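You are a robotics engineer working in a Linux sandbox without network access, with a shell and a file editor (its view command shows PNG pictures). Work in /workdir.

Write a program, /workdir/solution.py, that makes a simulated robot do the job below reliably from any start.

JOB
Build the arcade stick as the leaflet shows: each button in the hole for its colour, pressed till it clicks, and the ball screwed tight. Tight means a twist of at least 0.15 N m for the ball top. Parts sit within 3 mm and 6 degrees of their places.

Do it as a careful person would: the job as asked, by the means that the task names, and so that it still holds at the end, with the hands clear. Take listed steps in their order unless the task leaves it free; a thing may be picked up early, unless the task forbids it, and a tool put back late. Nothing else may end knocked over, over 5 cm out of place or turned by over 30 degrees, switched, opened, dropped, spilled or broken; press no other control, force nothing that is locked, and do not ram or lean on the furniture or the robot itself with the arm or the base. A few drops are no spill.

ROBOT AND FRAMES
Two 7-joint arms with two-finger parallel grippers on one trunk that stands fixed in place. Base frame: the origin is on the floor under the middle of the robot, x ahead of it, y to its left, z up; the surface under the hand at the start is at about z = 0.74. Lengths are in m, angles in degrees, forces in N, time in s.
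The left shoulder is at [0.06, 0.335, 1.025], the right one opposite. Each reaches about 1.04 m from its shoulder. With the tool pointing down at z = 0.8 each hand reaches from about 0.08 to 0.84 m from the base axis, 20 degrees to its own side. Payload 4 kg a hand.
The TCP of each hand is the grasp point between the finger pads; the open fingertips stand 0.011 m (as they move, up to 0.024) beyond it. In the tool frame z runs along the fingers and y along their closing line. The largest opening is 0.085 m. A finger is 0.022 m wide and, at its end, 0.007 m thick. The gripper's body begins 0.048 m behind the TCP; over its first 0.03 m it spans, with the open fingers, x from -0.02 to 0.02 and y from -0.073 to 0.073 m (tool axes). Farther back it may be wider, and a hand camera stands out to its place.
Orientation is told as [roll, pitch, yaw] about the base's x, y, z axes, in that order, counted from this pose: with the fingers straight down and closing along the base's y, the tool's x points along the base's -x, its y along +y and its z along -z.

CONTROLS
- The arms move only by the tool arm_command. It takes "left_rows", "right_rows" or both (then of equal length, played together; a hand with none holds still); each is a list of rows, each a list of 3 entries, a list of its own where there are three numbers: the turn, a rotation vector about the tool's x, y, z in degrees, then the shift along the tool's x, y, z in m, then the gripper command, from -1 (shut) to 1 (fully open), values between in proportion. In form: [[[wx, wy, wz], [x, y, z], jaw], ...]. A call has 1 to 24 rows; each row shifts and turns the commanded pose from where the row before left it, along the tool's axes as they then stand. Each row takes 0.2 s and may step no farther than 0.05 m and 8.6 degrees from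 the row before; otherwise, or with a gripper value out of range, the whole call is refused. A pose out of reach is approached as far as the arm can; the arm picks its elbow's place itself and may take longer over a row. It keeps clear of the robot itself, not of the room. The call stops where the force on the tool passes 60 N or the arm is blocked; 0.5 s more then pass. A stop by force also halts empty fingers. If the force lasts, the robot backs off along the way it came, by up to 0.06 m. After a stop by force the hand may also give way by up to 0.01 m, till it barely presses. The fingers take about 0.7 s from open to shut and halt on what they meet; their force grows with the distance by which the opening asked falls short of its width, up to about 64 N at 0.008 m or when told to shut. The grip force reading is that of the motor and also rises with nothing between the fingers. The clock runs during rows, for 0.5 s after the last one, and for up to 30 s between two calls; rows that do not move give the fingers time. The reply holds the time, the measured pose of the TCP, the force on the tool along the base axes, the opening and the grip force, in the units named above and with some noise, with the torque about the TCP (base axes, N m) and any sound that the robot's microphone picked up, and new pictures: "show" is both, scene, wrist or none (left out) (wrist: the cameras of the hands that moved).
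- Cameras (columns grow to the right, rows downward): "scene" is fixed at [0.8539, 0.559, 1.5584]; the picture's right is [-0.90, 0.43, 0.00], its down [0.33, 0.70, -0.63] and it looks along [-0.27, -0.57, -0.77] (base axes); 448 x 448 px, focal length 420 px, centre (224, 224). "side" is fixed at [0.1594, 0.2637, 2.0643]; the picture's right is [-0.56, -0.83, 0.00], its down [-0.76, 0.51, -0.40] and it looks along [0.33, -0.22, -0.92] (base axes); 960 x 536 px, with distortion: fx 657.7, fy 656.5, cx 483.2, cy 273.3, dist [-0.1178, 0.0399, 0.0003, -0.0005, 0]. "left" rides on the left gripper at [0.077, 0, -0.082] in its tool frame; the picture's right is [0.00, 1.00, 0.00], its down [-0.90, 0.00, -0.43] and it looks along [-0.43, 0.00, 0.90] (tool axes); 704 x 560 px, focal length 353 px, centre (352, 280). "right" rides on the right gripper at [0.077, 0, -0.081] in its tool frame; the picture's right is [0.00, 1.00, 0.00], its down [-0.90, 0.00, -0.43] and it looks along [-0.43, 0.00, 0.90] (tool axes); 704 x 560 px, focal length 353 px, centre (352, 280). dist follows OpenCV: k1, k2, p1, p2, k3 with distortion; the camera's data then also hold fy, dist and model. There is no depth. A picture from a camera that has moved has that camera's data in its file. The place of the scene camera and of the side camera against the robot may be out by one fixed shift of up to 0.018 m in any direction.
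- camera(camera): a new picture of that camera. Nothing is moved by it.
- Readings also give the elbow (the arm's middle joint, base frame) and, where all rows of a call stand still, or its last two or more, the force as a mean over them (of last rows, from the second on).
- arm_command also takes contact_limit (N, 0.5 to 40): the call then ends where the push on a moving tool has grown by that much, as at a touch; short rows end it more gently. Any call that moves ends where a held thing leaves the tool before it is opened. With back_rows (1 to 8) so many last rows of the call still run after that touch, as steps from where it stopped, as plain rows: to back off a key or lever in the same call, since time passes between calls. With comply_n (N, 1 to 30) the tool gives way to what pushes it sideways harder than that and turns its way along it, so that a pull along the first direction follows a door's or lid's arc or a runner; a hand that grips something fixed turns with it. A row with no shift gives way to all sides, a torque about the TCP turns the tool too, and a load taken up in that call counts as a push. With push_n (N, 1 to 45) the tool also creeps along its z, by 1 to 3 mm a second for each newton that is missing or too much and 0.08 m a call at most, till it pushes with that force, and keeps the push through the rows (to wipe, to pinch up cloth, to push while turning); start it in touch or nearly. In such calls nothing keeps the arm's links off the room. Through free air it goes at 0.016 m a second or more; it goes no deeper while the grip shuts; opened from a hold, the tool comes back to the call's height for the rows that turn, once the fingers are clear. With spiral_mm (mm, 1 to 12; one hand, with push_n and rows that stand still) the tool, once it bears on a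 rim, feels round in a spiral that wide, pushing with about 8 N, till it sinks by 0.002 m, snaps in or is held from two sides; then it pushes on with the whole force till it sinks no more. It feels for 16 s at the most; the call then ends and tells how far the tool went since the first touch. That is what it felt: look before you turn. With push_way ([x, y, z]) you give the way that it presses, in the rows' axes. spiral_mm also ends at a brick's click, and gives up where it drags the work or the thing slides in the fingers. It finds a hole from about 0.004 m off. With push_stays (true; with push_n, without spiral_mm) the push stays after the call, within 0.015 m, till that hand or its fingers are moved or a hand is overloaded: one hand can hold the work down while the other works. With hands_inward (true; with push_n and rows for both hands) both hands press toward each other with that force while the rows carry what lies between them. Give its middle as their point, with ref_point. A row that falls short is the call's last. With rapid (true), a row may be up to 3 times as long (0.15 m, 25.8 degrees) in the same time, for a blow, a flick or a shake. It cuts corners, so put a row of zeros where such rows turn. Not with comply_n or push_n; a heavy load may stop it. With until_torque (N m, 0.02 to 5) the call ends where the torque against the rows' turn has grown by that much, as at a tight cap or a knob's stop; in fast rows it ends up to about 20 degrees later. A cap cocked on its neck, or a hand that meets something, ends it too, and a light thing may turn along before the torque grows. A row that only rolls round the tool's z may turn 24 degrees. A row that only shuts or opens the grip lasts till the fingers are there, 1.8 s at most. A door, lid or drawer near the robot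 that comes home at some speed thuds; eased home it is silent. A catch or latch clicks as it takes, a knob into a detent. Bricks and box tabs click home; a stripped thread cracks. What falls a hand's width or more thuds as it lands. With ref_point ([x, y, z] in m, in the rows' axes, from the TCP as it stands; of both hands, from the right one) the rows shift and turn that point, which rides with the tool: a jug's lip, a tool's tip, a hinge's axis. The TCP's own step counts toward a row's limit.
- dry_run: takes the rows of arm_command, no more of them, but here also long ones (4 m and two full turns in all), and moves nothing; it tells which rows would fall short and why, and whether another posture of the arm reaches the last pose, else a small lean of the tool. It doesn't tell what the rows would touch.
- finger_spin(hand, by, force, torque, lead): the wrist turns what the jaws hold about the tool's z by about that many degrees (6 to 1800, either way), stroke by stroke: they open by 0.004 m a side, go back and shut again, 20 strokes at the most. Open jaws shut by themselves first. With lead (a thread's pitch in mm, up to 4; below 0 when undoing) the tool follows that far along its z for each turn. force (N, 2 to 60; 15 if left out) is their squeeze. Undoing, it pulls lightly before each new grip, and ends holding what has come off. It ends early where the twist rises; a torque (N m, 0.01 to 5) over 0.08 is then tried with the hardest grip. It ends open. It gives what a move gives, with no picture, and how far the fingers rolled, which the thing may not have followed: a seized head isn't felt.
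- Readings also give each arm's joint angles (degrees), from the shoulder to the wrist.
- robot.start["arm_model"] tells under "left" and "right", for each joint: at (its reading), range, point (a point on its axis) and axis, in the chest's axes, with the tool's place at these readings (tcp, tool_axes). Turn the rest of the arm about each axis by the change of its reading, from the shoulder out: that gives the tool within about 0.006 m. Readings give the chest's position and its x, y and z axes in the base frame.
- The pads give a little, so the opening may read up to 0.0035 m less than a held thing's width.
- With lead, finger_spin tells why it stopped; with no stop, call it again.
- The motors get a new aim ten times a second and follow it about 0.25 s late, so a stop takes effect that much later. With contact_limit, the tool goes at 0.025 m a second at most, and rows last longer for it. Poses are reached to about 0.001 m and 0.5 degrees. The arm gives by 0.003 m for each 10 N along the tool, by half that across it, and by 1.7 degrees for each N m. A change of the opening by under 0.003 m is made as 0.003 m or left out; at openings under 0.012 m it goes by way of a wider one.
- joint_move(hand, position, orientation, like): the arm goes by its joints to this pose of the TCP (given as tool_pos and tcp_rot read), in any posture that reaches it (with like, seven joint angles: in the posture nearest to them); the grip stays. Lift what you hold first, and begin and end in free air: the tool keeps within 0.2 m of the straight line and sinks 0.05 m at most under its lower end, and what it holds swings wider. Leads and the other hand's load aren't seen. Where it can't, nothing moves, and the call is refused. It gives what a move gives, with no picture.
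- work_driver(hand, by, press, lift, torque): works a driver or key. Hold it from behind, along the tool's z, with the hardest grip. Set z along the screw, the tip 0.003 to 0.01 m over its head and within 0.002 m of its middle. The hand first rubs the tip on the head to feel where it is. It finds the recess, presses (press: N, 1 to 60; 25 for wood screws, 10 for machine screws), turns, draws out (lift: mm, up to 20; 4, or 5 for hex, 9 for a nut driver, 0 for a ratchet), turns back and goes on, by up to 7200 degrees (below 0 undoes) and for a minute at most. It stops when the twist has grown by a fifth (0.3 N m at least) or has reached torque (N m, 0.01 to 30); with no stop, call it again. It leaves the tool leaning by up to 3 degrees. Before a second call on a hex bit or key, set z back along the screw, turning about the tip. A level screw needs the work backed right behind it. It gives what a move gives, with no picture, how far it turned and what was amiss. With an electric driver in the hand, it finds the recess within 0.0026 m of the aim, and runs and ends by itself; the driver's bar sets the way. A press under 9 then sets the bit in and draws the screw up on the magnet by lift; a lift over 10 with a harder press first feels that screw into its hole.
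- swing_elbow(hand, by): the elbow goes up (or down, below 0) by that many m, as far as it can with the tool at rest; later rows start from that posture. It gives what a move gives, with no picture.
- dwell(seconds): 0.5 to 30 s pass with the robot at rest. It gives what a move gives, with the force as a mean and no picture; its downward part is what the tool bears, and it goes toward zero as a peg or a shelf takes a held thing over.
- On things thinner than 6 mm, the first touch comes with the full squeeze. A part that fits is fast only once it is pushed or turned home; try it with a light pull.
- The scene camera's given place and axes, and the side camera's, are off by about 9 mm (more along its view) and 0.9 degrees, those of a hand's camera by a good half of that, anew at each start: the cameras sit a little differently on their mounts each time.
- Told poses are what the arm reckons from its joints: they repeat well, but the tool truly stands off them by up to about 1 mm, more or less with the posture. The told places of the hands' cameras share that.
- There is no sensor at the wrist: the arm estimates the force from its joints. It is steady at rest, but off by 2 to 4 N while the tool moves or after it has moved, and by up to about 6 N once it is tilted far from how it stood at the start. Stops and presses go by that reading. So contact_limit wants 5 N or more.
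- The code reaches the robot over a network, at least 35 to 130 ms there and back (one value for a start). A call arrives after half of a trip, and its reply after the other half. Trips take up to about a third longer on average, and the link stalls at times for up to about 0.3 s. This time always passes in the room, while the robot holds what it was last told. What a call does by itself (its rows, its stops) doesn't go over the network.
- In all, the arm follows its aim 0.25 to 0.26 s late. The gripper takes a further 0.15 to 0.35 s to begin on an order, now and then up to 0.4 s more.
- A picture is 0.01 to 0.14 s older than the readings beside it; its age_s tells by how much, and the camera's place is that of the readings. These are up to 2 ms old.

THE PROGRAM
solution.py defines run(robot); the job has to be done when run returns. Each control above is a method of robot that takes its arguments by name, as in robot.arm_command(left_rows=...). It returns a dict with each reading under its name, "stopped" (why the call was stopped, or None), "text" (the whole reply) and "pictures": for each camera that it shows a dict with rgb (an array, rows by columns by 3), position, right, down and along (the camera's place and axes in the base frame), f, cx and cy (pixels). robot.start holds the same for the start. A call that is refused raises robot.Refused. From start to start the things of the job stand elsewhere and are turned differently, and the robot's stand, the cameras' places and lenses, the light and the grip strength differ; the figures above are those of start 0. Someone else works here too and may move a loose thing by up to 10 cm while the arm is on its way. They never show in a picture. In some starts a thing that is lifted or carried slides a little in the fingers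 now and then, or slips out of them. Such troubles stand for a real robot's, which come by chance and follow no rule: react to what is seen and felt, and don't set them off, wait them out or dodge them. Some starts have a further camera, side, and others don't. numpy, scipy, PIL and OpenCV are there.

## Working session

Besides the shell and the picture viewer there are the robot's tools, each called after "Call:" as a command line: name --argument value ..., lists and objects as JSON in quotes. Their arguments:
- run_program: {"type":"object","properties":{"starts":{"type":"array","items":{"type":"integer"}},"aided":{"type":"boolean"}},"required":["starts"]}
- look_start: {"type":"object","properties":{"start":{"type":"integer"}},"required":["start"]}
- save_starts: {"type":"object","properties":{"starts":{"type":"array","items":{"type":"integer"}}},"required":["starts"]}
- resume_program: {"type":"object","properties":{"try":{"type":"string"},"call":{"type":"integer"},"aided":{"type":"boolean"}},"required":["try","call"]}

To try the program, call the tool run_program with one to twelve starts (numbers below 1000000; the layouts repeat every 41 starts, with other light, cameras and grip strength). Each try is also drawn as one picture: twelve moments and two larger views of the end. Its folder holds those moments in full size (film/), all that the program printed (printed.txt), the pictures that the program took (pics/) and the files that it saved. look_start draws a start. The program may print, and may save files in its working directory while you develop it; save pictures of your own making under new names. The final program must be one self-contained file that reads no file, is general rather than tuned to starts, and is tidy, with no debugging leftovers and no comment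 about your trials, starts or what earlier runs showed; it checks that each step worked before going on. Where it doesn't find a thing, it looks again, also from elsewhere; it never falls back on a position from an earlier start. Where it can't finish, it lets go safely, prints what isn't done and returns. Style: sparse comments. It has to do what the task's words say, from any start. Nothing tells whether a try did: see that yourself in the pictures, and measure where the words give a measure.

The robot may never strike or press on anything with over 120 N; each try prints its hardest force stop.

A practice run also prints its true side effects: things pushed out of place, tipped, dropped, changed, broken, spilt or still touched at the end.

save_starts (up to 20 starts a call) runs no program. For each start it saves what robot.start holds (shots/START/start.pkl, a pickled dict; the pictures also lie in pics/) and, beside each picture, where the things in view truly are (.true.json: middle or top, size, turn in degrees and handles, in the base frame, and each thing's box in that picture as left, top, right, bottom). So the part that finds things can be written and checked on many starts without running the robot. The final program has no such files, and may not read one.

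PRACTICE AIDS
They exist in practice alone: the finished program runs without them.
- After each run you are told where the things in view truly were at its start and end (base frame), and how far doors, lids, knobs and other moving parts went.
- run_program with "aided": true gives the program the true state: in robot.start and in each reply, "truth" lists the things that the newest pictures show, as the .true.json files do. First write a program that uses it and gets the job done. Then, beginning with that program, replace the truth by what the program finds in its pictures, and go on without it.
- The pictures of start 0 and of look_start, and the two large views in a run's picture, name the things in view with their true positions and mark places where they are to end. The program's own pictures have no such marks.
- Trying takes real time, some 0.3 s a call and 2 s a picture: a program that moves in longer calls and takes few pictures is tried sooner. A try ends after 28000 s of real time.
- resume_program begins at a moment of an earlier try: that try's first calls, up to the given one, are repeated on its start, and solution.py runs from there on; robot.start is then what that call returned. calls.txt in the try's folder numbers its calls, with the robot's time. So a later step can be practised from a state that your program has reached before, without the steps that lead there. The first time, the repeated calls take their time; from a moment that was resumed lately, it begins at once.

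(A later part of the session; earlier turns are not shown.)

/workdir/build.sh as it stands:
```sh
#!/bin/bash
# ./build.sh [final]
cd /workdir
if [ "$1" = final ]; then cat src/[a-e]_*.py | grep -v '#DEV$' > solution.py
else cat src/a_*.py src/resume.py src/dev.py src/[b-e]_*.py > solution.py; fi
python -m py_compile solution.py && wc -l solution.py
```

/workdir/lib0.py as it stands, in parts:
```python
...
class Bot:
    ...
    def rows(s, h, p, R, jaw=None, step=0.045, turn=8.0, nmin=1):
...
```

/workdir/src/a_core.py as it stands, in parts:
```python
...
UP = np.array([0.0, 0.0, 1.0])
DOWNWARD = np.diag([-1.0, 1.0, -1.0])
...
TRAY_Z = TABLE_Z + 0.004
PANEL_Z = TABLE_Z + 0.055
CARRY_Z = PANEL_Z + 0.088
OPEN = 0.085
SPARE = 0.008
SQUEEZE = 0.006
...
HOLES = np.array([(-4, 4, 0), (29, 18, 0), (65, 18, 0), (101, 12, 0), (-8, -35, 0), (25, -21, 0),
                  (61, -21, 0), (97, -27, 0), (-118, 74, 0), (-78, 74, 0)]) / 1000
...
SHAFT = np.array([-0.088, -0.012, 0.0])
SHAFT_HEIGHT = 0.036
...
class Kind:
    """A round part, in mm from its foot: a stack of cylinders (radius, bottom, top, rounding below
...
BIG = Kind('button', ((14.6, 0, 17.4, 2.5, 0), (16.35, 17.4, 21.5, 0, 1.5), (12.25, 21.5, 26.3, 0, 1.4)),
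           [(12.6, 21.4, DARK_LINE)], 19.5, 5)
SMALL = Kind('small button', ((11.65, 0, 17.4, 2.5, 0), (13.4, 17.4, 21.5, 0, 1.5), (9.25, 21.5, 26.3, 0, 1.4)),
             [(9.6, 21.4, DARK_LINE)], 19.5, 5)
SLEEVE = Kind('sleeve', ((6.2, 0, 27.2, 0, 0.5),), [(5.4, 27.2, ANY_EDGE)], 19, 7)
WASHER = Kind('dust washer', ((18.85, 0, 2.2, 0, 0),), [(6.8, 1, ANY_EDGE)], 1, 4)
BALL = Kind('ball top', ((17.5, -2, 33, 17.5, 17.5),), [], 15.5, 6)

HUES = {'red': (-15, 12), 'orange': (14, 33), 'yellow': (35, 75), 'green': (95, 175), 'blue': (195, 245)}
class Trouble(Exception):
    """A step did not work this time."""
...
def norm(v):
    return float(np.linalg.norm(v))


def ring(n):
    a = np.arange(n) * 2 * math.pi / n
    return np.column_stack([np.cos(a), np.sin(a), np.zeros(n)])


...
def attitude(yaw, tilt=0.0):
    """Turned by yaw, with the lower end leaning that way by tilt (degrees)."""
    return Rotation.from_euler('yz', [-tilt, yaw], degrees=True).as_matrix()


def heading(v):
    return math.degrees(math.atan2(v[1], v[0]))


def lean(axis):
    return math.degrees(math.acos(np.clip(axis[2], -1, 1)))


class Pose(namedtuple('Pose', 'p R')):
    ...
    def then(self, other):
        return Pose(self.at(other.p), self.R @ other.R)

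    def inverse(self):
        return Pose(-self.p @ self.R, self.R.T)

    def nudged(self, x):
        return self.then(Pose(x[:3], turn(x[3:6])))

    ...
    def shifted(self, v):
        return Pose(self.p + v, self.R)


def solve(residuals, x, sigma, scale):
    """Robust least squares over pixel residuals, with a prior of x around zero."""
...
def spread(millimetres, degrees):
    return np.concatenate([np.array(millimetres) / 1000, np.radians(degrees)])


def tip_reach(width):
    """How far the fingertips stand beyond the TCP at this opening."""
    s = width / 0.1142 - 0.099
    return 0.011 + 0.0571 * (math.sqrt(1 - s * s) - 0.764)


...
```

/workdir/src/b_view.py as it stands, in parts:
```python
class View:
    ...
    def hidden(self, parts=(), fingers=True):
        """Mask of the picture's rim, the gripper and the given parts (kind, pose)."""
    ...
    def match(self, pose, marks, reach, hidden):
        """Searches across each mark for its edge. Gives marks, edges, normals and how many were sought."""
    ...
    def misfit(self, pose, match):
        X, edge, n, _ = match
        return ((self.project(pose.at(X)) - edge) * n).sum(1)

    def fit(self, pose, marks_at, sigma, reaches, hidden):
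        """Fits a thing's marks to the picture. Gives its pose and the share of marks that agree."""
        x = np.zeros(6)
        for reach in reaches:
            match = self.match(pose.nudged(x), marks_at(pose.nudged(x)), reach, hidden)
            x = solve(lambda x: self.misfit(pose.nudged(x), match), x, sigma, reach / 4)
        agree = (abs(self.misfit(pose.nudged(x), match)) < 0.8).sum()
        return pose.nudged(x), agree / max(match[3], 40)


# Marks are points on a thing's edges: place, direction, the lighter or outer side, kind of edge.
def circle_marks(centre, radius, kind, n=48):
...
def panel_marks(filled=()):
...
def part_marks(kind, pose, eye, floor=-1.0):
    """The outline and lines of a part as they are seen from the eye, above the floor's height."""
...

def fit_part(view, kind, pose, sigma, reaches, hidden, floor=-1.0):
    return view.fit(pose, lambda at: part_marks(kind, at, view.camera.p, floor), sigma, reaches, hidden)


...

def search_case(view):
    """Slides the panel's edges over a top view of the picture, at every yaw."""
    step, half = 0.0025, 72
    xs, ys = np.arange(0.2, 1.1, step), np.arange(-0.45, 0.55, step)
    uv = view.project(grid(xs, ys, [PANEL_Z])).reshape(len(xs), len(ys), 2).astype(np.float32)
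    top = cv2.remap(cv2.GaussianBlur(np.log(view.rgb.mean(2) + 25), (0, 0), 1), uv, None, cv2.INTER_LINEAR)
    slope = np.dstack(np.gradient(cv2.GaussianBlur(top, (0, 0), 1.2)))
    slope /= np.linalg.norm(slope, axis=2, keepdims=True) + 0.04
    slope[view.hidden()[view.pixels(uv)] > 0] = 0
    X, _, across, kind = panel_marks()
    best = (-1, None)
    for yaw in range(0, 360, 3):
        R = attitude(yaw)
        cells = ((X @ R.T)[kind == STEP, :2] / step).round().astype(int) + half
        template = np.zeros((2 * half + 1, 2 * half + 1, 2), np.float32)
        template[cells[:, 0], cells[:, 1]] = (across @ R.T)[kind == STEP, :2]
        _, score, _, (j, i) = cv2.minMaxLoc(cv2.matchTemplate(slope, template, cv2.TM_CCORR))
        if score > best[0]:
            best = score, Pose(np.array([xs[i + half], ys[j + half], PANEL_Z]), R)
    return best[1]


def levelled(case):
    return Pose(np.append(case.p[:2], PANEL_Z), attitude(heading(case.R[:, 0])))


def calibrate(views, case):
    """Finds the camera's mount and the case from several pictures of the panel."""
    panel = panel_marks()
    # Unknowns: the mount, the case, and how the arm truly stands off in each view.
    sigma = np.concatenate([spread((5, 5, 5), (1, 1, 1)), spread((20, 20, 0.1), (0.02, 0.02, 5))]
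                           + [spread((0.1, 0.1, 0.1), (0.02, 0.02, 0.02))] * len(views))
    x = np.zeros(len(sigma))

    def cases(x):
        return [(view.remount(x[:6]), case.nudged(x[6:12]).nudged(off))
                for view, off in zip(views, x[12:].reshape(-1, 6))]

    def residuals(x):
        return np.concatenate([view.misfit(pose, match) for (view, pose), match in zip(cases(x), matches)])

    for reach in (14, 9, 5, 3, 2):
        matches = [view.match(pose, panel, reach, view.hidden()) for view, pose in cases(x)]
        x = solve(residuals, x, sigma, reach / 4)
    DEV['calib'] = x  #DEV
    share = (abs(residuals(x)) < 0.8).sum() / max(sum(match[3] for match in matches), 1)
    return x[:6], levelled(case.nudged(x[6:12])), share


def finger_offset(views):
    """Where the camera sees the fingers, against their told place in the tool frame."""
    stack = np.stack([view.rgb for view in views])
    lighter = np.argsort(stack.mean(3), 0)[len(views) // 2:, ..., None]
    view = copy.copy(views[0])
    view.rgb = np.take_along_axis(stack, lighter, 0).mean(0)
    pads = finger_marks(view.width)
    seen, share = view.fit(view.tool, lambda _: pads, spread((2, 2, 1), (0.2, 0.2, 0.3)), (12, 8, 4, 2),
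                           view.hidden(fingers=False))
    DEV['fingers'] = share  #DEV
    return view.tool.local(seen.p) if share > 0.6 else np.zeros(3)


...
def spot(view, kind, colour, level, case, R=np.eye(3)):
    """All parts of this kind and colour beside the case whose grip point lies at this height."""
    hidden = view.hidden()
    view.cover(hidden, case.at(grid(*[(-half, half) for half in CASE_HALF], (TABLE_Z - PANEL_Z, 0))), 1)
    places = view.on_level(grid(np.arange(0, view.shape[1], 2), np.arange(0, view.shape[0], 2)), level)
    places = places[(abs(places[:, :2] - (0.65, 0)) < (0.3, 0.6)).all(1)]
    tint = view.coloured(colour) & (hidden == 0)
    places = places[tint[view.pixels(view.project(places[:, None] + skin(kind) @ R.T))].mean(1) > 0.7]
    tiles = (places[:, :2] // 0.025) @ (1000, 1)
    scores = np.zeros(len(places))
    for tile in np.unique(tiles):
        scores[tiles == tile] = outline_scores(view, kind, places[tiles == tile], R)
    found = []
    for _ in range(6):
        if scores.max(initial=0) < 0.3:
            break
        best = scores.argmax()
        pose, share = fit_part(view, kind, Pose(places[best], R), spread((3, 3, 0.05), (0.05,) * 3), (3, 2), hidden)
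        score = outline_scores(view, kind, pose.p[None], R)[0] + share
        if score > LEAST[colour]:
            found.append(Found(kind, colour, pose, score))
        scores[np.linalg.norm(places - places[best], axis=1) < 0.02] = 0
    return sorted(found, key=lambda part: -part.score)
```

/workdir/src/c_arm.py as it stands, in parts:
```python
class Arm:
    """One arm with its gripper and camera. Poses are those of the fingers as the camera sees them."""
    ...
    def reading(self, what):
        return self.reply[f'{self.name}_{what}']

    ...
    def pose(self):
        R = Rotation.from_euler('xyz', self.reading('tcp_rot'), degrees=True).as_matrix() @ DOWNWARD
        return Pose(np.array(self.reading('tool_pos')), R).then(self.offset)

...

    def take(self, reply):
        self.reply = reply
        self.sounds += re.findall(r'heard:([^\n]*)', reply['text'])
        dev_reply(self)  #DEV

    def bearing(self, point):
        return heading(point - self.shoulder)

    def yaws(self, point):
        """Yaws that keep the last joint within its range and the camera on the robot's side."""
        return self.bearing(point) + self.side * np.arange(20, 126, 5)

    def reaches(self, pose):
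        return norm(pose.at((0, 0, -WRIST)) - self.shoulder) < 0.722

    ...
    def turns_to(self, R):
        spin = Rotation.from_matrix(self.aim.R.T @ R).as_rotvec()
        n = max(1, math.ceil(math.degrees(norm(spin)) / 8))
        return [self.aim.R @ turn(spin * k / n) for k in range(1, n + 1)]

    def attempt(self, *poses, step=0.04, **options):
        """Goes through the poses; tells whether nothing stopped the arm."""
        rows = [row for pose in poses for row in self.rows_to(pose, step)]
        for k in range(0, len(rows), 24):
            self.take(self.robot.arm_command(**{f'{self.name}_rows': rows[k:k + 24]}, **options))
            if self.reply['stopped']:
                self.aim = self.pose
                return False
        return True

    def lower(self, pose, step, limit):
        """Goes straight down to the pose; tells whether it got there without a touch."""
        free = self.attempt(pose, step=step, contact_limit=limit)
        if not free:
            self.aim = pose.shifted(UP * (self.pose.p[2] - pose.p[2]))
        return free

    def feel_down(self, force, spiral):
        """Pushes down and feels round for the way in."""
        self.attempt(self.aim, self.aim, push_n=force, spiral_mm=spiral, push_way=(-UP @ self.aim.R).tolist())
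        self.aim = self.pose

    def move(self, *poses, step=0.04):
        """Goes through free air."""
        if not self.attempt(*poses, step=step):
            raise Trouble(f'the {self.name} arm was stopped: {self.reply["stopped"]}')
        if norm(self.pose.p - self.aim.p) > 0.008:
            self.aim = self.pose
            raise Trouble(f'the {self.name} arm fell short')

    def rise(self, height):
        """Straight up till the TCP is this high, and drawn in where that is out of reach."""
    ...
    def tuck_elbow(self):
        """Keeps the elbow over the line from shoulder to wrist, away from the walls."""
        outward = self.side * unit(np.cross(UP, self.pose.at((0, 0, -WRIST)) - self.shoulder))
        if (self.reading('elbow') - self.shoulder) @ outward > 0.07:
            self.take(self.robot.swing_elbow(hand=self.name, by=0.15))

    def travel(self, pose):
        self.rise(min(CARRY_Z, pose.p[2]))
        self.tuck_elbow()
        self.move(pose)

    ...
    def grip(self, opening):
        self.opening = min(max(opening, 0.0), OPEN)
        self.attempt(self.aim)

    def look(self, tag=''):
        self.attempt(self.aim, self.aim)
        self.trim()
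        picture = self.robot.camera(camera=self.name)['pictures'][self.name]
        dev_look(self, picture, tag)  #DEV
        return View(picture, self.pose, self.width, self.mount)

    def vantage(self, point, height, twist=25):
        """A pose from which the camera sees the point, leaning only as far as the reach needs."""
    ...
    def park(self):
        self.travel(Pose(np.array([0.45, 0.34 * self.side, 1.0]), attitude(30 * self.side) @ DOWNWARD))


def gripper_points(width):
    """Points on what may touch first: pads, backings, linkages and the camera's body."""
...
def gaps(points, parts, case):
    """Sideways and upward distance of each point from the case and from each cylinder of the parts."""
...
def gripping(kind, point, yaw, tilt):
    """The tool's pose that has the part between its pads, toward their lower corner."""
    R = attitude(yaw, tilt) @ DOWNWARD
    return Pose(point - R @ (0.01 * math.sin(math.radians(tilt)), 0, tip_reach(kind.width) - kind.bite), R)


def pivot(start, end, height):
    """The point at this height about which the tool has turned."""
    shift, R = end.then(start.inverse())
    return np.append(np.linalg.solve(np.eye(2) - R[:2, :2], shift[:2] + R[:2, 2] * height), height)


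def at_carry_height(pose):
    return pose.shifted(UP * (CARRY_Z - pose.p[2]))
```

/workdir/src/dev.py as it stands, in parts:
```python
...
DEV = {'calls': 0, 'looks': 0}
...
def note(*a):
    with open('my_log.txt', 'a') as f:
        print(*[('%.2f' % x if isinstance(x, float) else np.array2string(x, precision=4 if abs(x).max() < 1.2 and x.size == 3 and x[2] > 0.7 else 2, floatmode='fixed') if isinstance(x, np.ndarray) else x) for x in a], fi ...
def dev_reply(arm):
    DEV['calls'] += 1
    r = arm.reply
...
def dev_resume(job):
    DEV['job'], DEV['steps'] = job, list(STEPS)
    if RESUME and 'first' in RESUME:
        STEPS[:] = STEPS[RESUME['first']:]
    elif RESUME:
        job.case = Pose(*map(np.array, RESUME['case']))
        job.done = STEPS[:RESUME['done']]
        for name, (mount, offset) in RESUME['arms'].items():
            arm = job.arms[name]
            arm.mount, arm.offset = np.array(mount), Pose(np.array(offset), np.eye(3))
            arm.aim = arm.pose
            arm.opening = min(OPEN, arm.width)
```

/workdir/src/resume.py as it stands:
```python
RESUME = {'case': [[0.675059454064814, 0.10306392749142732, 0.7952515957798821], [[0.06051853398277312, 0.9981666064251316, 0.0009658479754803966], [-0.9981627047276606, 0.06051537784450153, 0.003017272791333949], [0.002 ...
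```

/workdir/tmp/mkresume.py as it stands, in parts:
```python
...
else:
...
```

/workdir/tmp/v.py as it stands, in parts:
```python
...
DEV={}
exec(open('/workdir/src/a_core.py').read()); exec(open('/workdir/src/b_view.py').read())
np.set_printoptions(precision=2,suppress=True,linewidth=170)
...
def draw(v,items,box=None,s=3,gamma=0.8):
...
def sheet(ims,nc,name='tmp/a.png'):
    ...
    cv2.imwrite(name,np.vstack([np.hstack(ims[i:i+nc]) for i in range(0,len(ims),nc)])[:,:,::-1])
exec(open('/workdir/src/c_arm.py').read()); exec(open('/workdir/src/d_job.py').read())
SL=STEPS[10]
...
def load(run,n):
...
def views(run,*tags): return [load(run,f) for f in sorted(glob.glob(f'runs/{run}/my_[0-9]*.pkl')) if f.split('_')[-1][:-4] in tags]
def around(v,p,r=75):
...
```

```bash
cd /workdir && cat > tmp/q.py <<'E'
exec(open('tmp/v.py').read())
ims=[]
for run in ('014_start5','014_start2','014_start1','014_start4'):
    v=views(run,'pre')[-1]
    f=spot(v,BALL,'red',TRAY_Z+BALL.foot,v.case)[0]
    ims.append(draw(v,[],around(v,f.pose.p,70),2))
sheet(ims,4)
E
python tmp/q.py; python - <<'E'
import json
for s in (0,1,2,3,5,14,18,21,32,34):
    T=json.load(open(f'/workdir/shots/{s}/pics/000_scene.true.json'))['things']
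    for t in T:
        if 'ball' in t.get('name','') or 'lever parts' in t.get('name',''): print(s,{k:v for k,v in t.items() if k not in('box','in_picture')})
E
```

```text
0 {'name': 'ball top', 'centre': [0.682, 0.293, 0.76], 'size': [0.035, 0.035, 0.033], 'yaw': 7.0, 'tilt': 0, 'foot_top_z': [0.744, 0.777]}
0 {'name': 'lever parts tray', 'centre': [0.617, 0.354, 0.75], 'size': [0.2, 0.18, 0.021], 'yaw': -90.0, 'tilt': 0, 'foot_top_z': [0.74, 0.761]}
1 {'name': 'ball top', 'centre': [0.663, 0.267, 0.76], 'size': [0.035, 0.035, 0.033], 'yaw': 126.0, 'tilt': 0, 'foot_top_z': [0.744, 0.777]}
2 {'name': 'ball top', 'centre': [0.661, 0.216, 0.761], 'size': [0.035, 0.035, 0.033], 'yaw': 111.0, 'tilt': 2, 'foot_top_z': [0.743, 0.778]}
2 {'name': 'lever parts tray', 'centre': [0.705, 0.3, 0.75], 'size': [0.2, 0.18, 0.021], 'yaw': -90.0, 'tilt': 0, 'foot_top_z': [0.74, 0.761]}
3 {'name': 'ball top', 'centre': [0.679, 0.225, 0.761], 'size': [0.035, 0.035, 0.033], 'yaw': -74.0, 'tilt': 1, 'foot_top_z': [0.744, 0.778]}
5 {'name': 'ball top', 'centre': [0.625, 0.315, 0.761], 'size': [0.035, 0.035, 0.033], 'yaw': 38.0, 'tilt': 4, 'foot_top_z': [0.743, 0.779]}
5 {'name': 'lever parts tray', 'centre': [0.628, 0.4, 0.75], 'size': [0.2, 0.18, 0.021], 'yaw': -86.0, 'tilt': 0, 'foot_top_z': [0.74, 0.761]}
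14 {'name': 'ball top', 'centre': [0.686, 0.272, 0.761], 'size': [0.035, 0.035, 0.033], 'yaw': -92.0, 'tilt': 3, 'foot_top_z': [0.743, 0.778]}
18 {'name': 'ball top', 'centre': [0.622, 0.265, 0.761], 'size': [0.035, 0.035, 0.033], 'yaw': -180.0, 'tilt': 7, 'foot_top_z': [0.743, 0.78]}
21 {'name': 'ball top', 'centre': [0.651, 0.215, 0.761], 'size': [0.035, 0.035, 0.033], 'yaw': 179.0, 'tilt': 4, 'foot_top_z': [0.743, 0.779]}
21 {'name': 'lever parts tray', 'centre': [0.605, 0.3, 0.75], 'size': [0.2, 0.18, 0.021], 'yaw': -90.0, 'tilt': 0, 'foot_top_z': [0.74, 0.761]}
32 {'name': 'ball top', 'centre': [0.605, 0.215, 0.761], 'size': [0.035, 0.035, 0.033], 'yaw': 2.0, 'tilt': 5, 'foot_top_z': [0.743, 0.78]}
34 {'name': 'ball top', 'centre': [0.62, 0.243, 0.761], 'size': [0.035, 0.035, 0.033], 'yaw': 156.0, 'tilt': 4, 'foot_top_z': [0.743, 0.779]}
```

View /workdir/tmp/a.png

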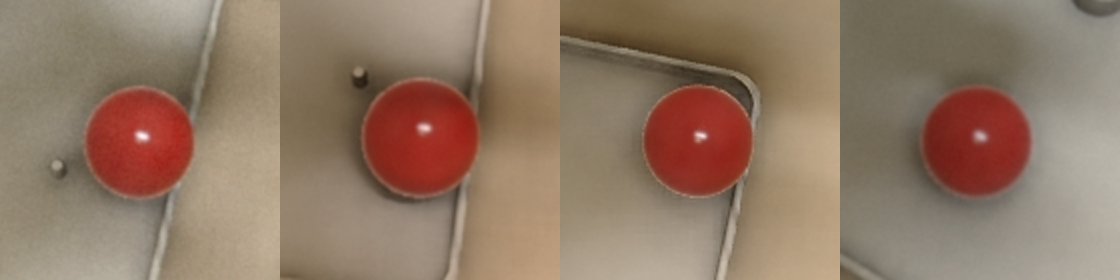

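```bash
cd /workdir && cp -r src tmp/src_014 && python - <<'E'
import re
p='/workdir/src/b_view.py'; s=open(p).read()
old=s[s.index("    def fit(self, pose, marks_at"):s.index("# Marks are points")]
s=s.replace("\n"+old, '''

def fit(sights, pose, marks_at, sigma, reaches):
    """Fits a thing's marks to the sights (view, hidden). Gives its pose and the share of marks that agree."""
    def residuals(x):
        return np.concatenate([view.misfit(pose.nudged(x), match) for (view, _), match in zip(sights, matches)])

    x = np.zeros(6)
    for reach in reaches:
        at = pose.nudged(x)
        matches = [view.match(at, marks_at(view, at), reach, hidden) for view, hidden in sights]
        x = solve(residuals, x, sigma, reach / 4)
    return pose.nudged(x), (abs(residuals(x)) < 0.8).sum() / max(sum(match[3] for match in matches), 40)


''')
old=s[s.index("def fit_part("):s.index("def search_case")]
s=s.replace(old,'''def fit_part(sights, kind, pose, sigma, reaches, floor=-1.0):
    return fit(sights, pose, lambda view, at: part_marks(kind, at, view.camera.p, floor), sigma, reaches)


def fit_case(view, case, filled, hidden):
    marks = panel_marks(filled)
    return fit([(view, hidden)], case, lambda *_: marks, spread((10, 10, 1), (0.2, 0.2, 3)), (8, 4, 2, 2))


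''')
s=s.replace('''def calibrate(views, case):
    """Finds the camera's mount and the case from several pictures of the panel."""
    panel = panel_marks()
''','''def calibrate(views, case, filled, parts):
    """Finds the camera's mount and the case from several pictures of the panel."""
    panel = panel_marks(filled)
''').replace("view.match(pose, panel, reach, view.hidden())","view.match(pose, panel, reach, view.hidden(parts))")
s=s.replace('''    seen, share = view.fit(view.tool, lambda _: pads, spread((2, 2, 1), (0.2, 0.2, 0.3)), (12, 8, 4, 2),
                           view.hidden(fingers=False))
''','''    seen, share = fit([(view, view.hidden(fingers=False))], view.tool, lambda *_: pads,
                      spread((2, 2, 1), (0.2, 0.2, 0.3)), (12, 8, 4, 2))
''')
s=s.replace(".mean(1) > 0.7]",".mean(1) > (0.45 if colour in HUES else 0.7)]")
s=s.replace("fit_part(view, kind, Pose(places[best], R), spread((3, 3, 0.05), (0.05,) * 3), (3, 2), hidden)","fit_part([(view, hidden)], kind, Pose(places[best], R), spread((3, 3, 0.05), (0.05,) * 3), (3, 2))")
open(p,'w').write(s)

p='/workdir/src/c_arm.py'; s=open(p).read()
s=s.replace('''    def take(self, reply):
        self.reply = reply
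        self.sounds += re.findall(r'heard:([^\\n]*)', reply['text'])
        dev_reply(self)  #DEV
''','''    def call(self, control, **arguments):
        try:
            self.reply = control(**arguments)
        except self.robot.Refused as refusal:
            self.aim = self.pose
            raise Trouble(f'a call was refused: {refusal}')
        self.sounds += re.findall(r'heard:([^\\n]*)', self.reply['text'])
        dev_reply(self)  #DEV
''')
s=s.replace("self.take(self.robot.arm_command(**{f'{self.name}_rows': rows[k:k + 24]}, **options))","self.call(self.robot.arm_command, **{f'{self.name}_rows': rows[k:k + 24]}, **options)")
s=s.replace("self.take(self.robot.swing_elbow(hand=self.name, by=0.15))","self.call(self.robot.swing_elbow, hand=self.name, by=0.15)")
open(p,'w').write(s)
E
cat > src/d_job.py <<'E'
Step = namedtuple('Step', 'kind colour hole hand')
STEPS = ([Step(SMALL, 'white', 8, 'left'), Step(SMALL, 'orange', 9, 'left')]
         + [Step(BIG, colour, hole, 'right') for hole, colour in
            enumerate(('blue', 'yellow', 'green', 'red', 'green', 'red', 'blue', 'yellow'))]
         + [Step(SLEEVE, 'black', None, 'left'), Step(WASHER, 'black', None, 'left'), Step(BALL, 'red', None, 'left')])

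# Heights of a part's foot over the panel: once it is in place, and from where on it may be let go.
SEATS = {BIG: -0.0174, SMALL: -0.0174, SLEEVE: 0.0, WASHER: 0.0, BALL: 0.027}
CAUGHT = {BIG: -0.0025, SMALL: -0.0025, SLEEVE: 0.02, WASHER: 0.02, BALL: 0.033}
POST = Kind('shaft', ((4.5, 0, 1000 * SHAFT_HEIGHT, 0, 0),), [], 0, 0)

# Where a hand looks for its parts: ahead, and out to its own side.
LOOKOUTS = ((0.63, 0.28), (0.6, 0.19), (0.62, 0.4), (0.75, 0.3), (0.48, 0.3), (0.78, 0.15), (0.48, 0.1), (0.63, 0.0))

Plan = namedtuple('Plan', 'cost part tilt pick_yaw place_yaw')


def named(step):
    return f'{step.colour} {step.kind.name}' + (f' in hole {step.hole + 1}' if step.hole is not None else '')


class Job:
    def __init__(self, robot):
        self.arms = {name: Arm(robot, name) for name in ('left', 'right')}
        self.arm = self.arms['right']
        self.case = None
        self.done = []
        self.decoys = []
        self.held = self.source = None

    def seat(self, step, above=0.0):
        place = SHAFT if step.hole is None else HOLES[step.hole]
        return self.case.at(place) + UP * (SEATS[step.kind] + step.kind.foot + above)

    def fitted(self):
        return [(POST, Pose(self.case.at(SHAFT), np.eye(3)))] + [
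            (step.kind, Pose(self.seat(step), np.eye(3))) for step in self.done]

    def filled(self):
        return [step.hole for step in self.done]

    # Looking

    def find_case(self):
        arm = self.arm
        for x, y in ((0.65, 0.05), (0.62, -0.05), (0.62, 0.15), (0.75, 0.05), (0.52, 0.05)):
            arm.travel(arm.vantage(np.array([x, y, PANEL_Z]), 0.25, 35))
            view = arm.look('case')
            case, share = fit_case(view, search_case(view), self.filled(), view.hidden())
            note('case', case.p, heading(case.R[:, 0]), share)  #DEV
            if share > 0.55:
                self.case = levelled(case)
                return
        raise Trouble('the case was not found')

    def calibrate(self):
        arm, views = self.arm, []
        for x, y, height, twist in ((0, 0.05, 0.2, 20), (-0.05, 0, 0.14, 75), (0, 0, 0.15, 135), (0, -0.05, 0.13, 25)):
            arm.travel(arm.vantage(self.case.p + (x, y, 0), height, twist))
            views.append(arm.look('calib'))
        mount, case, share = calibrate(views, levelled(self.case), self.filled(), self.fitted())
        if share < 0.75:
            self.case = None
            raise Trouble('the panel could not be measured')
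        offset = Pose(finger_offset(views), np.eye(3))
        arm.mount, arm.offset, arm.aim, self.case = mount, offset, arm.aim.then(offset), case
        note('calib', case.p, heading(case.R[:, 0]), share, mount[:3] * 1000, np.degrees(mount[3:]), offset.p * 1000, DEV['fingers'])  #DEV

    def track_case(self, view, parts=()):
        case, share = fit_case(view, self.case, self.filled(), view.hidden(self.fitted() + list(parts)))
        note('  track', (case.p - self.case.p) * 1000, share)  #DEV
        if share < 0.5:
            self.case = None
            raise Trouble('the case is not where it was')
        self.case = case

    def loose_parts(self, view):
        found = []
        for kind, colour in {step[:2] for step in STEPS[len(self.done):] if step.hand == self.arm.name}:
            level = TRAY_Z + kind.foot + (0.012 if kind is WASHER else 0)
            found += spot(view, kind, colour, level, self.case)
        parts = []
        for part in sorted(found, key=lambda part: -part.score):
            if all(norm(part.pose.p[:2] - other.pose.p[:2]) > 0.022 for other in parts):
                parts.append(part)
        return parts

    def measure_held(self, view, kind, floor=-1.0):
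        sigma = spread((0.15, 0.3, 2), (0.2, 2 if kind is not BALL else 0.01, 0.01))
        part, share = fit_part([(view, view.hidden(fingers=False))], kind, view.tool.then(self.held), sigma,
                               (4, 2, 1.5), floor)
        change = view.tool.then(self.held).inverse().then(part)  #DEV
        note('  held', change.p * 1000, Rotation.from_matrix(change.R).as_rotvec(degrees=True)[:2], share)  #DEV
        self.held = view.tool.inverse().then(part)
        return part

    def height_over_seat(self, step):
        """Looks at the part in its place; it has to be there, and upright."""
        view = self.arm.look('placed')
        seat = Pose(self.seat(step), np.eye(3))
        self.track_case(view, [(step.kind, seat)])
        seat = Pose(self.seat(step, 0.001), np.eye(3))
        part, share = fit_part([(view, view.hidden())], step.kind, seat, spread((0.3, 0.3, 3), (3, 3, 0.01)),
                               (8, 4, 2, 1.5), self.case.p[2] + 0.0005)
        note('  placed', (part.p - self.seat(step)) * 1000, lean(part.R[:, 2]), share, self.arm.sounds)  #DEV
        return part.p[2] - self.seat(step)[2]

    # Planning

    def room(self, step, tool):
        """How far the tool can go down from this pose, with room to let go."""
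        points = tool.at(np.vstack([gripper_points(step.kind.width + extra) for extra in (0, 0.004)]))
        parts = [part for part in self.fitted() if step.hole is not None or part[0] in (BIG, SMALL)]
        sideways, upward = gaps(points, parts, self.case)
        return upward[sideways < 0.001].min(initial=1.0) - 0.001

    def plans(self, step, part, others):
        arm, kind, seat = self.arm, step.kind, self.seat(step)
        fingers = gripper_points(kind.width + SPARE)
        for tilt in range(0, 41, 4):
            picks, places = [], []
            for k, yaw in enumerate(arm.yaws(part.pose.p)):
                tool = gripping(kind, part.pose.p, yaw, tilt)
                if arm.reaches(at_carry_height(tool)):
                    clear = np.maximum(*gaps(tool.at(fingers), others + self.fitted(), self.case)).min()
                    picks.append((3000 * max(0, 0.004 - clear) + 0.05 * k, yaw))
            for k, yaw in enumerate(arm.yaws(seat)):
                tool = gripping(kind, seat, yaw, tilt)
                if arm.reaches(at_carry_height(tool)):
                    short = -self.room(step, tool) if step.hole is not None else 0
                    places.append((80000 * max(0, short - 0.006) ** 2 + 0.05 * k, yaw))
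            if picks and places:
                yield Plan(min(picks)[0] + min(places)[0] + 0.12 * tilt, part, tilt, min(picks)[1], min(places)[1])

    def choose(self, step):
        arm = self.arm
        arm.opening = OPEN
        for x, y in LOOKOUTS:
            arm.travel(arm.vantage(np.array([x, arm.side * y, TRAY_Z]), 0.19, 20))
            parts = self.loose_parts(arm.look('survey'))
            note('  seen', ' '.join('%s/%s(%.3f,%.3f)%.2f' % (p.kind.name[:3], p.colour[:3], *p.pose.p[:2], p.score) for p in parts))  #DEV
            plans = [plan for part in parts
                     if part[:2] == step[:2] and all(norm(part.pose.p - decoy) > 0.01 for decoy in self.decoys)
                     for plan in self.plans(step, part, [(p.kind, p.pose) for p in parts if p is not part])]
            if plans:
                return min(plans, key=lambda plan: plan.cost)
        self.decoys.clear()
        raise Trouble('it was not found within reach')

    # Handling

    def close_look(self, step, pose):
        view = self.arm.look('pre')
        for part in spot(view, step.kind, step.colour, pose.p[2], self.case):
            if norm(part.pose.p - pose.p) < 0.008:
                note('  near', (part.pose.p - pose.p) * 1000, part.score)  #DEV
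                return (view, view.hidden()), Pose(part.pose.p, pose.R)
        self.decoys.append(pose.p)
        raise Trouble('it is no longer where it was')

    def fetch(self, step, plan):
        arm, kind = self.arm, step.kind
        part = Pose(plan.part.pose.p, attitude(plan.pick_yaw))
        note('  plan', plan.cost, plan.tilt, plan.pick_yaw, plan.place_yaw)  #DEV
        arm.opening = kind.width + SPARE
        arm.travel(at_carry_height(gripping(kind, part.p, plan.pick_yaw, plan.tilt)))
        far, part = self.close_look(step, part)
        arm.move(gripping(kind, part.p + UP * 0.03, plan.pick_yaw, plan.tilt), step=0.025)
        near, part = self.close_look(step, part)
        before = part  #DEV
        part, share = fit_part([far, near], kind, part, spread((3, 3, 3), (0.01,) * 3), (4, 3, 2, 1.5))
        note('  both', (part.p - before.p) * 1000, part.p, share)  #DEV
        tool = gripping(kind, part.p, plan.pick_yaw, plan.tilt)
        arm.move(tool.shifted(UP * 0.027))
        if not arm.lower(tool, 0.005, 8):
            raise Trouble('the fingers met something')
        arm.grip(0.0 if kind is BALL else kind.width - SQUEEZE)
        note('  grip', arm.width * 1000, arm.reading('gripper_force'), arm.reading('wrist_force'))  #DEV
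        self.held, self.source = arm.pose.inverse().then(part), tool
        self.check_hold(kind)
        arm.move(arm.aim.shifted(UP * 0.024), step=0.008)
        arm.rise(CARRY_Z)
        self.check_hold(kind)

    def check_hold(self, kind):
        if abs(self.arm.width - kind.width) > 0.0035:
            self.held = None
            raise Trouble('it is not between the fingers')

    def holding(self, step, yaw, foot):
        """The tool's pose that has the held part upright over its place, its foot this high over the panel."""
        return Pose(self.seat(step, foot - SEATS[step.kind]), attitude(yaw)).then(self.held.inverse())

    def foot_height(self, kind):
        """How high the highest point of the held part's foot is over the panel."""
        foot = self.arm.pose.then(self.held).at(min(kind.stack[0, 0], 0.008) * ring(12) - kind.foot * UP)
        return foot[:, 2].max() - self.case.p[2]

    def insert(self, step, yaw):
        arm, kind = self.arm, step.kind
        rim = SHAFT_HEIGHT if step.hole is None else 0.0
        arm.move(at_carry_height(self.holding(step, yaw, rim)))
        self.check_hold(kind)
        view = arm.look('high')
        self.track_case(view, [(kind, self.measure_held(view, kind))])
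        for _ in range(4):
            arm.move(self.holding(step, yaw, rim + 0.008), step=0.015)
            view = arm.look('low')
            self.track_case(view, [(kind, self.measure_held(view, kind))])
            errors = []  #DEV
            for height in (0.005, 0.003, 0.0012):
                arm.move(self.holding(step, yaw, rim + height))
                errors.append((arm.pose.then(self.held).at(-kind.foot * UP) - self.seat(step, rim + height - SEATS[kind] - kind.foot)) * 1000)  #DEV
            lowest = max(rim - self.room(step, self.holding(step, yaw, rim)), SEATS[kind] + 0.002)
            free = arm.lower(self.holding(step, yaw, lowest), 0.003, 7)
            note('  err', errors[-1], 'lowered', free, self.foot_height(kind) * 1000)  #DEV
            if not free and self.foot_height(kind) > CAUGHT[kind]:
                arm.feel_down(8, 5)
            view = arm.look('in')
            self.check_hold(kind)
            part = self.measure_held(view, kind, self.case.p[2] if step.hole is not None else -1)
            note('  in', free, 'lowest', lowest * 1000, 'foot', self.foot_height(kind) * 1000, (part.p - self.seat(step)) * 1000, arm.reading('wrist_force'))  #DEV
            if self.foot_height(kind) < CAUGHT[kind]:
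                return
        raise Trouble('it did not go in')

    def release(self, kind):
        self.arm.grip(kind.width + 0.004)
        self.held = None
        self.arm.move(self.arm.aim.shifted(UP * 0.03), step=0.01)

    def press(self, step):
        arm, cap = self.arm, self.seat(step) + UP * step.kind.top
        for tilt in range(0, 41, 4):
            R = attitude(arm.yaws(cap)[0], tilt) @ DOWNWARD
            tool = Pose(cap - R @ (0.009 if tilt else 0, 0, tip_reach(0)), R)
            if arm.reaches(tool.shifted(UP * 0.045)):
                break
        arm.opening = 0.0
        arm.move(tool.shifted(UP * 0.04))
        self.height_over_seat(step)
        arm.move(tool.shifted(UP * 0.015), step=0.015)
        arm.lower(tool.shifted(-UP * 0.004), 0.003, 6)
        rest = arm.force
        log = []  #DEV
        touch = arm.pose  #DEV
        for _ in range(12):
            push = arm.force - rest
            if arm.heard('snap') or push[2] > 48:
                break
            arm.attempt(arm.aim.shifted(push * (0.0002, 0.0002, 0) - UP * 0.005), step=0.003)
            log.append((arm.force - rest).round().astype(int).tolist() + [round(float(arm.pose.p[2] - tool.p[2]) * 1000, 1)])  #DEV
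        note('  press', tilt, (touch.p - tool.p) * 1000, log, arm.sounds)  #DEV
        arm.move(tool.shifted(UP * 0.04), step=0.01)
        self.height_over_seat(step)  #DEV

    def screw(self, step):
        """Turns the ball about the shaft stroke by stroke; the tool leans only as far as the reach needs."""
        arm, centre = self.arm, self.seat(step, 0.002)
        bearing = arm.bearing(centre)

        def around(turns):
            return [Pose(centre - R @ (0, 0, tip_reach(BALL.width) - 0.008), R) for R in turns]

        for tilt in range(0, 41, 4):
            half = 52.5 if tilt < 10 else 37.5
            stroke = [attitude(bearing + yaw, tilt) @ attitude(arm.side * (half + 22)) @ DOWNWARD
                      for yaw in np.arange(half, -half - 1, -7.5)]
            if all(arm.reaches(pose) for pose in around(stroke)):
                break
        note('  strokes', len(stroke), tilt)  #DEV
        self.held = None
        arm.grip(BALL.width + SPARE)
        halts = 0
        for _ in range(40):
            arm.move(*around(arm.turns_to(stroke[0])))
            arm.grip(0.0)
            self.check_hold(BALL)
            start = arm.pose
            free = arm.attempt(*[pose.shifted(-0.001 * UP) for pose in around(stroke[1:])], until_torque=0.3)
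            self.check_hold(BALL)
            turned = abs(heading(arm.pose.then(start.inverse()).R[:, 0]))
            note('  stroke', free, turned, arm.reading('wrist_torque'), arm.force, arm.reading('gripper_force'), (pivot(start, arm.pose, centre[2]) - centre) * 1000, arm.sounds)  #DEV
            if free:
                centre = (centre + pivot(start, arm.pose, centre[2])) / 2
            arm.grip(BALL.width + SPARE)
            halts = halts + 1 if turned < 25 else 0
            if halts == 2:
                arm.move(arm.aim.shifted(UP * 0.03), step=0.01)
                return
        raise Trouble('the ball did not come tight')

    def let_go(self, kind):
        """Puts back what is still held."""
        self.arm.rise(CARRY_Z)
        if self.held is not None:
            self.arm.move(at_carry_height(self.source))
            self.arm.lower(self.source, 0.005, 6)
            self.release(kind)

    def carry_out(self, step):
        if self.arm.name != step.hand:
            self.arm.park()
            self.arm = self.arms[step.hand]
        if self.case is None:
            self.find_case()
        if not self.arm.mount.any():
            self.calibrate()
        note('STEP', named(step), 't', self.arm.reply['clock'], 'call', DEV['calls'], 'look', DEV['looks'] + 1)  #DEV
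        DEV['step'] = step  #DEV
        plan = self.choose(step)
        self.fetch(step, plan)
        self.arm.sounds.clear()
        self.insert(step, plan.place_yaw)
        if step.kind is BALL:
            self.screw(step)
        else:
            self.release(step.kind)
        if step.hole is not None:
            self.press(step)
        else:
            self.height_over_seat(step)

    def build(self):
        for step in STEPS[len(self.done):]:
            for _ in range(4):
                try:
                    self.carry_out(step)
                    self.done.append(step)
                    break
                except Trouble as trouble:
                    note('TROUBLE', trouble)  #DEV
                    print(f'The {named(step)}: {trouble}.')
                    self.let_go(step.kind)
            else:
                return


def run(robot):
    job = Job(robot)
    dev_resume(job)  #DEV
    try:
        job.build()
        job.arm.park()
    except Trouble as trouble:
        print(f'Stopped: {trouble}.')
    for step in STEPS[len(job.done):]:
        print(f'Not done: the {named(step)}.')
E
python - <<'E'
p='/workdir/src/c_arm.py'; s=open(p).read()
s=s.replace('''    def bearing(self, point):''','''    def heard(self, sound):
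        return any(sound in text for text in self.sounds)

    def bearing(self, point):''')
open(p,'w').write(s)
p='/workdir/src/dev.py'; s=open(p).read()
s=s.replace("        job.done = STEPS[:RESUME['done']]\n","        job.done = STEPS[:RESUME['done']]\n        job.arm = job.arms[RESUME['hand']]\n")
open(p,'w').write(s)
E
./build.sh
```

```text
1030 solution.py
```

Call:
resume_program --try "014_start5" --call 469

```text
start 5: the program ran to its end; ended at 735 s after 96 calls; force stops 0; side effects: none; picture: runs/015_start5/film.png
truly, at the start (base frame, m): arcade stick middle [0.676, 0.102, 0.785], turned -87.0 degrees; shaft sleeve middle [0.665, 0.458, 0.757], turned 94.0 degrees; dust washer middle [0.669, 0.398, 0.757], turned 94.0 degrees; arcade button middle [0.684, -0.214, 0.758], turned 86.0 degrees; arcade button middle [0.6, -0.125, 0.758], turned 90.0 degrees; arcade button middle [0.734, -0.107, 0.758], turned -42.0 degrees; arcade button middle [0.66, -0.275, 0.758], turned 149.0 degrees; arcade button middle [0.619, -0.179, 0.758], turned 131.0 degrees; arcade button middle [0.745, -0.243, 0.758], turned -88.0 degrees; arcade button middle [0.665, -0.125, 0.758], turned 90.0 degrees; arcade button middle [0.73, -0.19, 0.758], turned 90.0 degrees; small arcade button middle [0.585, 0.455, 0.758], turned 94.0 degrees; small arcade button middle [0.61, 0.411, 0.758], turned 94.0 degrees; ball top middle [0.625, 0.315, 0.761], turned 38.0 degrees; bottom letter boxes door middle [0.597, -0.506, 1.07], turned to 0.0 degrees (shut 0.0, open 105.0); lever parts tray middle [0.628, 0.4, 0.75], turned -86.0 degrees
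truly, at the end (base frame, m): arcade stick middle [0.676, 0.102, 0.785], turned -87.0 degrees; shaft sleeve middle [0.659, 0.189, 0.808], turned 73.0 degrees; dust washer middle [0.659, 0.189, 0.796], turned 76.0 degrees; arcade button middle [0.68, 0.106, 0.791], turned 112.0 degrees; arcade button middle [0.696, 0.074, 0.791], turned 71.0 degrees; arcade button middle [0.698, 0.038, 0.791], turned -79.0 degrees; arcade button middle [0.694, 0.002, 0.791], turned 115.0 degrees; arcade button middle [0.641, 0.108, 0.791], turned 152.0 degrees; arcade button middle [0.657, 0.076, 0.791], turned -87.0 degrees; arcade button middle [0.659, 0.04, 0.791], turned 52.0 degrees; arcade button middle [0.655, 0.004, 0.791], turned 46.0 degrees; small arcade button middle [0.743, 0.224, 0.791], turned 72.0 degrees; small arcade button middle [0.746, 0.184, 0.791], turned 80.0 degrees; ball top middle [0.659, 0.189, 0.838], turned -2.0 degrees; bottom letter boxes door middle [0.597, -0.506, 1.07], turned to 0.0 degrees (shut 0.0, open 105.0); network plug middle [0.616, -0.338, 0.746], turned 90.0 degrees
truly, parts that move: bottom letter boxes door turns from 0 (shut) to 105 (open) degrees: 0 at the start, 0 to 0 on the way, 0 at the end
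```

```bash
cd /workdir && cat runs/015_start5/my_log.txt | cut -c1-200
```

```text
STEP red ball top t 548.80 call 0 look 1
 look 1 survey
  seen bal/red(0.623,0.315)1.19
  plan 0.00 0 17.97 6.38
 look 2 pre
  near [ 1.33  1.42 -0.01] 1.54
 look 3 pre
  near [-0.35  0.23 -0.01] 1.41
  both [ 1.06  0.20 -2.48] [0.6246 0.3169 0.7570] 0.82
  grip 34.00 47.50 [0.6, -1.1, 1.5]
 look 4 high
  held [0.0482 0.0546 1.0108] [0.00 0.00] 0.55
  track [-0.41  0.19  0.02] 1.00
 look 5 low
  held [0.04 0.10 0.41] [-0.00  0.00] 0.70
  track [ 0.03 -0.18 -0.03] 1.00
  err [-0.25 -0.03  0.42] lowered False 34.54
 look 6 in
  held [-0.08 -0.30 -0.94] [ 0.00 -0.00] 0.47
  in False lowest 29.00 foot 27.91 [2.10 0.26 1.19] [0.9, -1.4, 0.4]
  strokes 15 0
  stroke True 105.10 [-0.04, 0.02, 0.05] [6.00 1.30 0.60] 47.20 [ 1.63 -0.84  0.00] []
  stroke True 105.00 [0.12, 0.14, 0.06] [2.30 1.30 4.10] 48.30 [ 0.57 -0.34  0.00] []
  stroke True 104.90 [0.09, 0.15, 0.1] [0.60 1.80 2.10] 47.50 [ 0.40 -0.29  0.00] []
  stroke True 105.20 [0.09, 0.01, -0.01] [-0.80  2.20  2.80] 48.00 [-0.02 -0.34  0.00] []
  stroke True 104.70 [0.16, 0.14, 0.05] [-0.80  1.10  3.30] 47.80 [0.03 0.11 0.00] []
  stroke True 105.10 [0.24, 0.08, 0.03] [-3.40  0.20  3.30] 47.90 [0.12 0.01 0.00] []
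  stroke True 104.80 [0.1, 0.03, 0.13] [0.20 1.70 3.80] 48.40 [ 0.08 -0.00  0.00] []
  stroke True 104.90 [-0.06, 0.29, 0.06] [1.30 3.10 3.30] 48.40 [0.28 0.14 0.00] []
  stroke True 105.00 [-0.17, 0.28, 0.05] [-2.10  1.80  2.80] 47.80 [ 0.11 -0.12  0.00] []
  stroke True 104.90 [-0.03, 0.22, 0.1] [-0.60  1.40  3.20] 47.80 [-0.22  0.19  0.00] []
  stroke True 105.10 [0.01, 0.3, 0.05] [-1.60  2.00  2.30] 47.60 [ 0.04 -0.06  0.00] []
  stroke True 104.90 [0.06, 0.25, -0.02] [-2.10  1.50  3.90] 47.80 [-0.05 -0.09  0.00] []
  stroke True 104.70 [0.21, 0.19, 0.11] [-2.90  1.40  2.50] 47.90 [-0.12 -0.02  0.00] []
  stroke False 87.50 [-0.62, 0.06, -0.12] [-1.20  2.40  2.60] 48.10 [0.09 0.11 0.00] []
  stroke False 12.50 [-0.12, 0.34, -0.06] [ 0.30 -0.10  1.50] 47.90 [0.22 0.10 0.00] []
  stroke False 1.90 [0.04, 0.03, -0.19] [-0.70  1.00  1.20] 46.80 [-0.25 -1.77  0.00] []
 look 7 placed
  track [-0.36  0.05 -0.08] 1.00
  placed [-0.02  0.13 -1.28] 2.09 0.82 []
```

```bash
cd /workdir && cat > tmp/q.py <<'E'
exec(open('tmp/v.py').read())
import itertools
def rad(v,p):
    out=[]
    for r in np.arange(16.6,18.01,0.1):
        BALL.width=2*r/1000
        pose,share=fit_part([(v,v.hidden(fingers=v.tag=='pre'))],BALL,Pose(p,np.eye(3)),spread((3,3,0.01),(0.01,)*3),(3,2,1.5))
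        m=v.match(pose,part_marks(BALL,pose,v.camera.p),2,v.hidden(fingers=v.tag=='pre'))
        out.append((abs(np.median(v.misfit(pose,m))),r,share))
    BALL.width=0.035
    return min(out)
for run in ('014_start1','014_start2','014_start4','014_start5','014_start6','014_start8','015_start5'):
    for v in views(run,'pre','survey'):
        if v.step.kind is BALL:
            f=spot(v,BALL,'red',TRAY_Z+BALL.foot,v.case)[0]
            print(run,v.tag,np.round(norm(v.camera.p-f.pose.p),3),np.array(rad(v,f.pose.p)))
ims=[]
for v in views('015_start5','pre','high','low','in','placed'):
    p=v.tool.then(v.held).p if v.held else (np.array([0.6246,0.3169,0.7595]) if v.tag=='pre' else v.case.at(SHAFT)+UP*0.0425)
    ims.append(draw(v,[],around(v,p,80),2))
sheet(ims,3)
E
python tmp/q.py
```

```text
014_start1 survey 0.276 [ 0.03 16.9   0.98]
014_start1 pre 0.223 [ 0.01 17.2   0.92]
014_start2 survey 0.275 [ 0.02 17.1   0.64]
014_start2 pre 0.21 [ 0.   17.2   0.83]
014_start4 survey 0.282 [ 0.05 16.8   1.  ]
014_start4 pre 0.221 [ 0.02 16.6   1.  ]
014_start5 survey 0.266 [ 0.02 16.8   1.  ]
014_start5 pre 0.224 [ 0.01 16.9   0.73]
014_start6 survey 0.26 [ 0.07 17.    1.  ]
014_start6 pre 0.217 [ 0.   17.    0.86]
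014_start8 survey 0.265 [ 0.05 16.9   1.  ]
014_start8 pre 0.216 [ 0.01 17.3   0.9 ]
015_start5 survey 0.278 [ 0.05 18.    0.49]
015_start5 pre 0.225 [ 0.   17.2   0.94]
015_start5 pre 0.154 [ 0.03 17.2   0.76]
```

View /workdir/tmp/a.png

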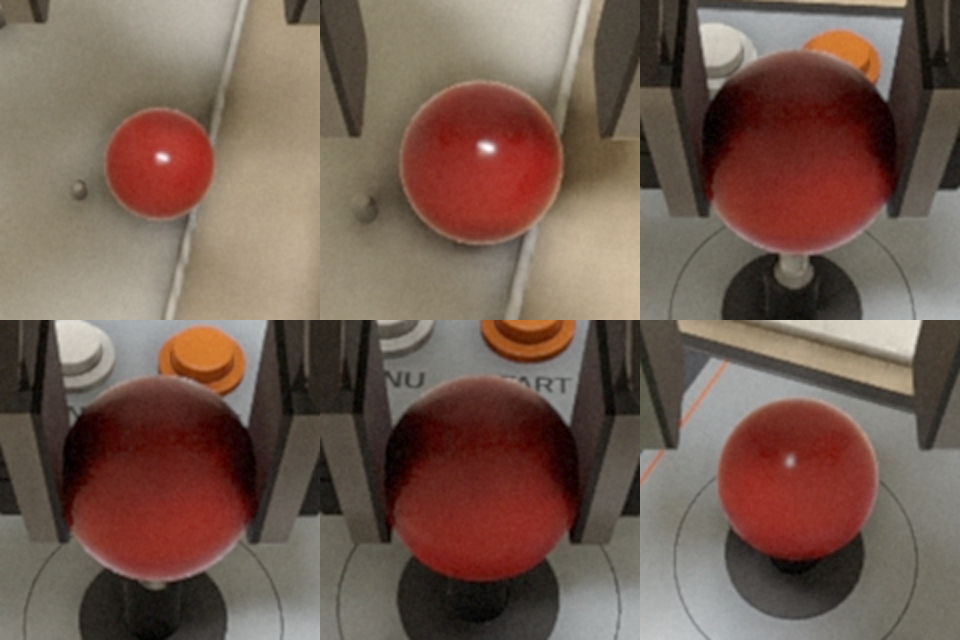

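```bash
cd /workdir && sed -i "s/BALL = Kind('ball top', ((17.5, -2, 33, 17.5, 17.5),), \[\], 15.5, 6)/BALL = Kind('ball top', ((17.15, -1.65, 32.65, 17.15, 17.15),), [], 15.5, 6)/" src/a_core.py && grep -n "^BALL" src/a_core.py && python tmp/mkresume.py && ./build.sh
```

```text
54:BALL = Kind('ball top', ((17.15, -1.65, 32.65, 17.15, 17.15),), [], 15.5, 6)
1030 solution.py
```

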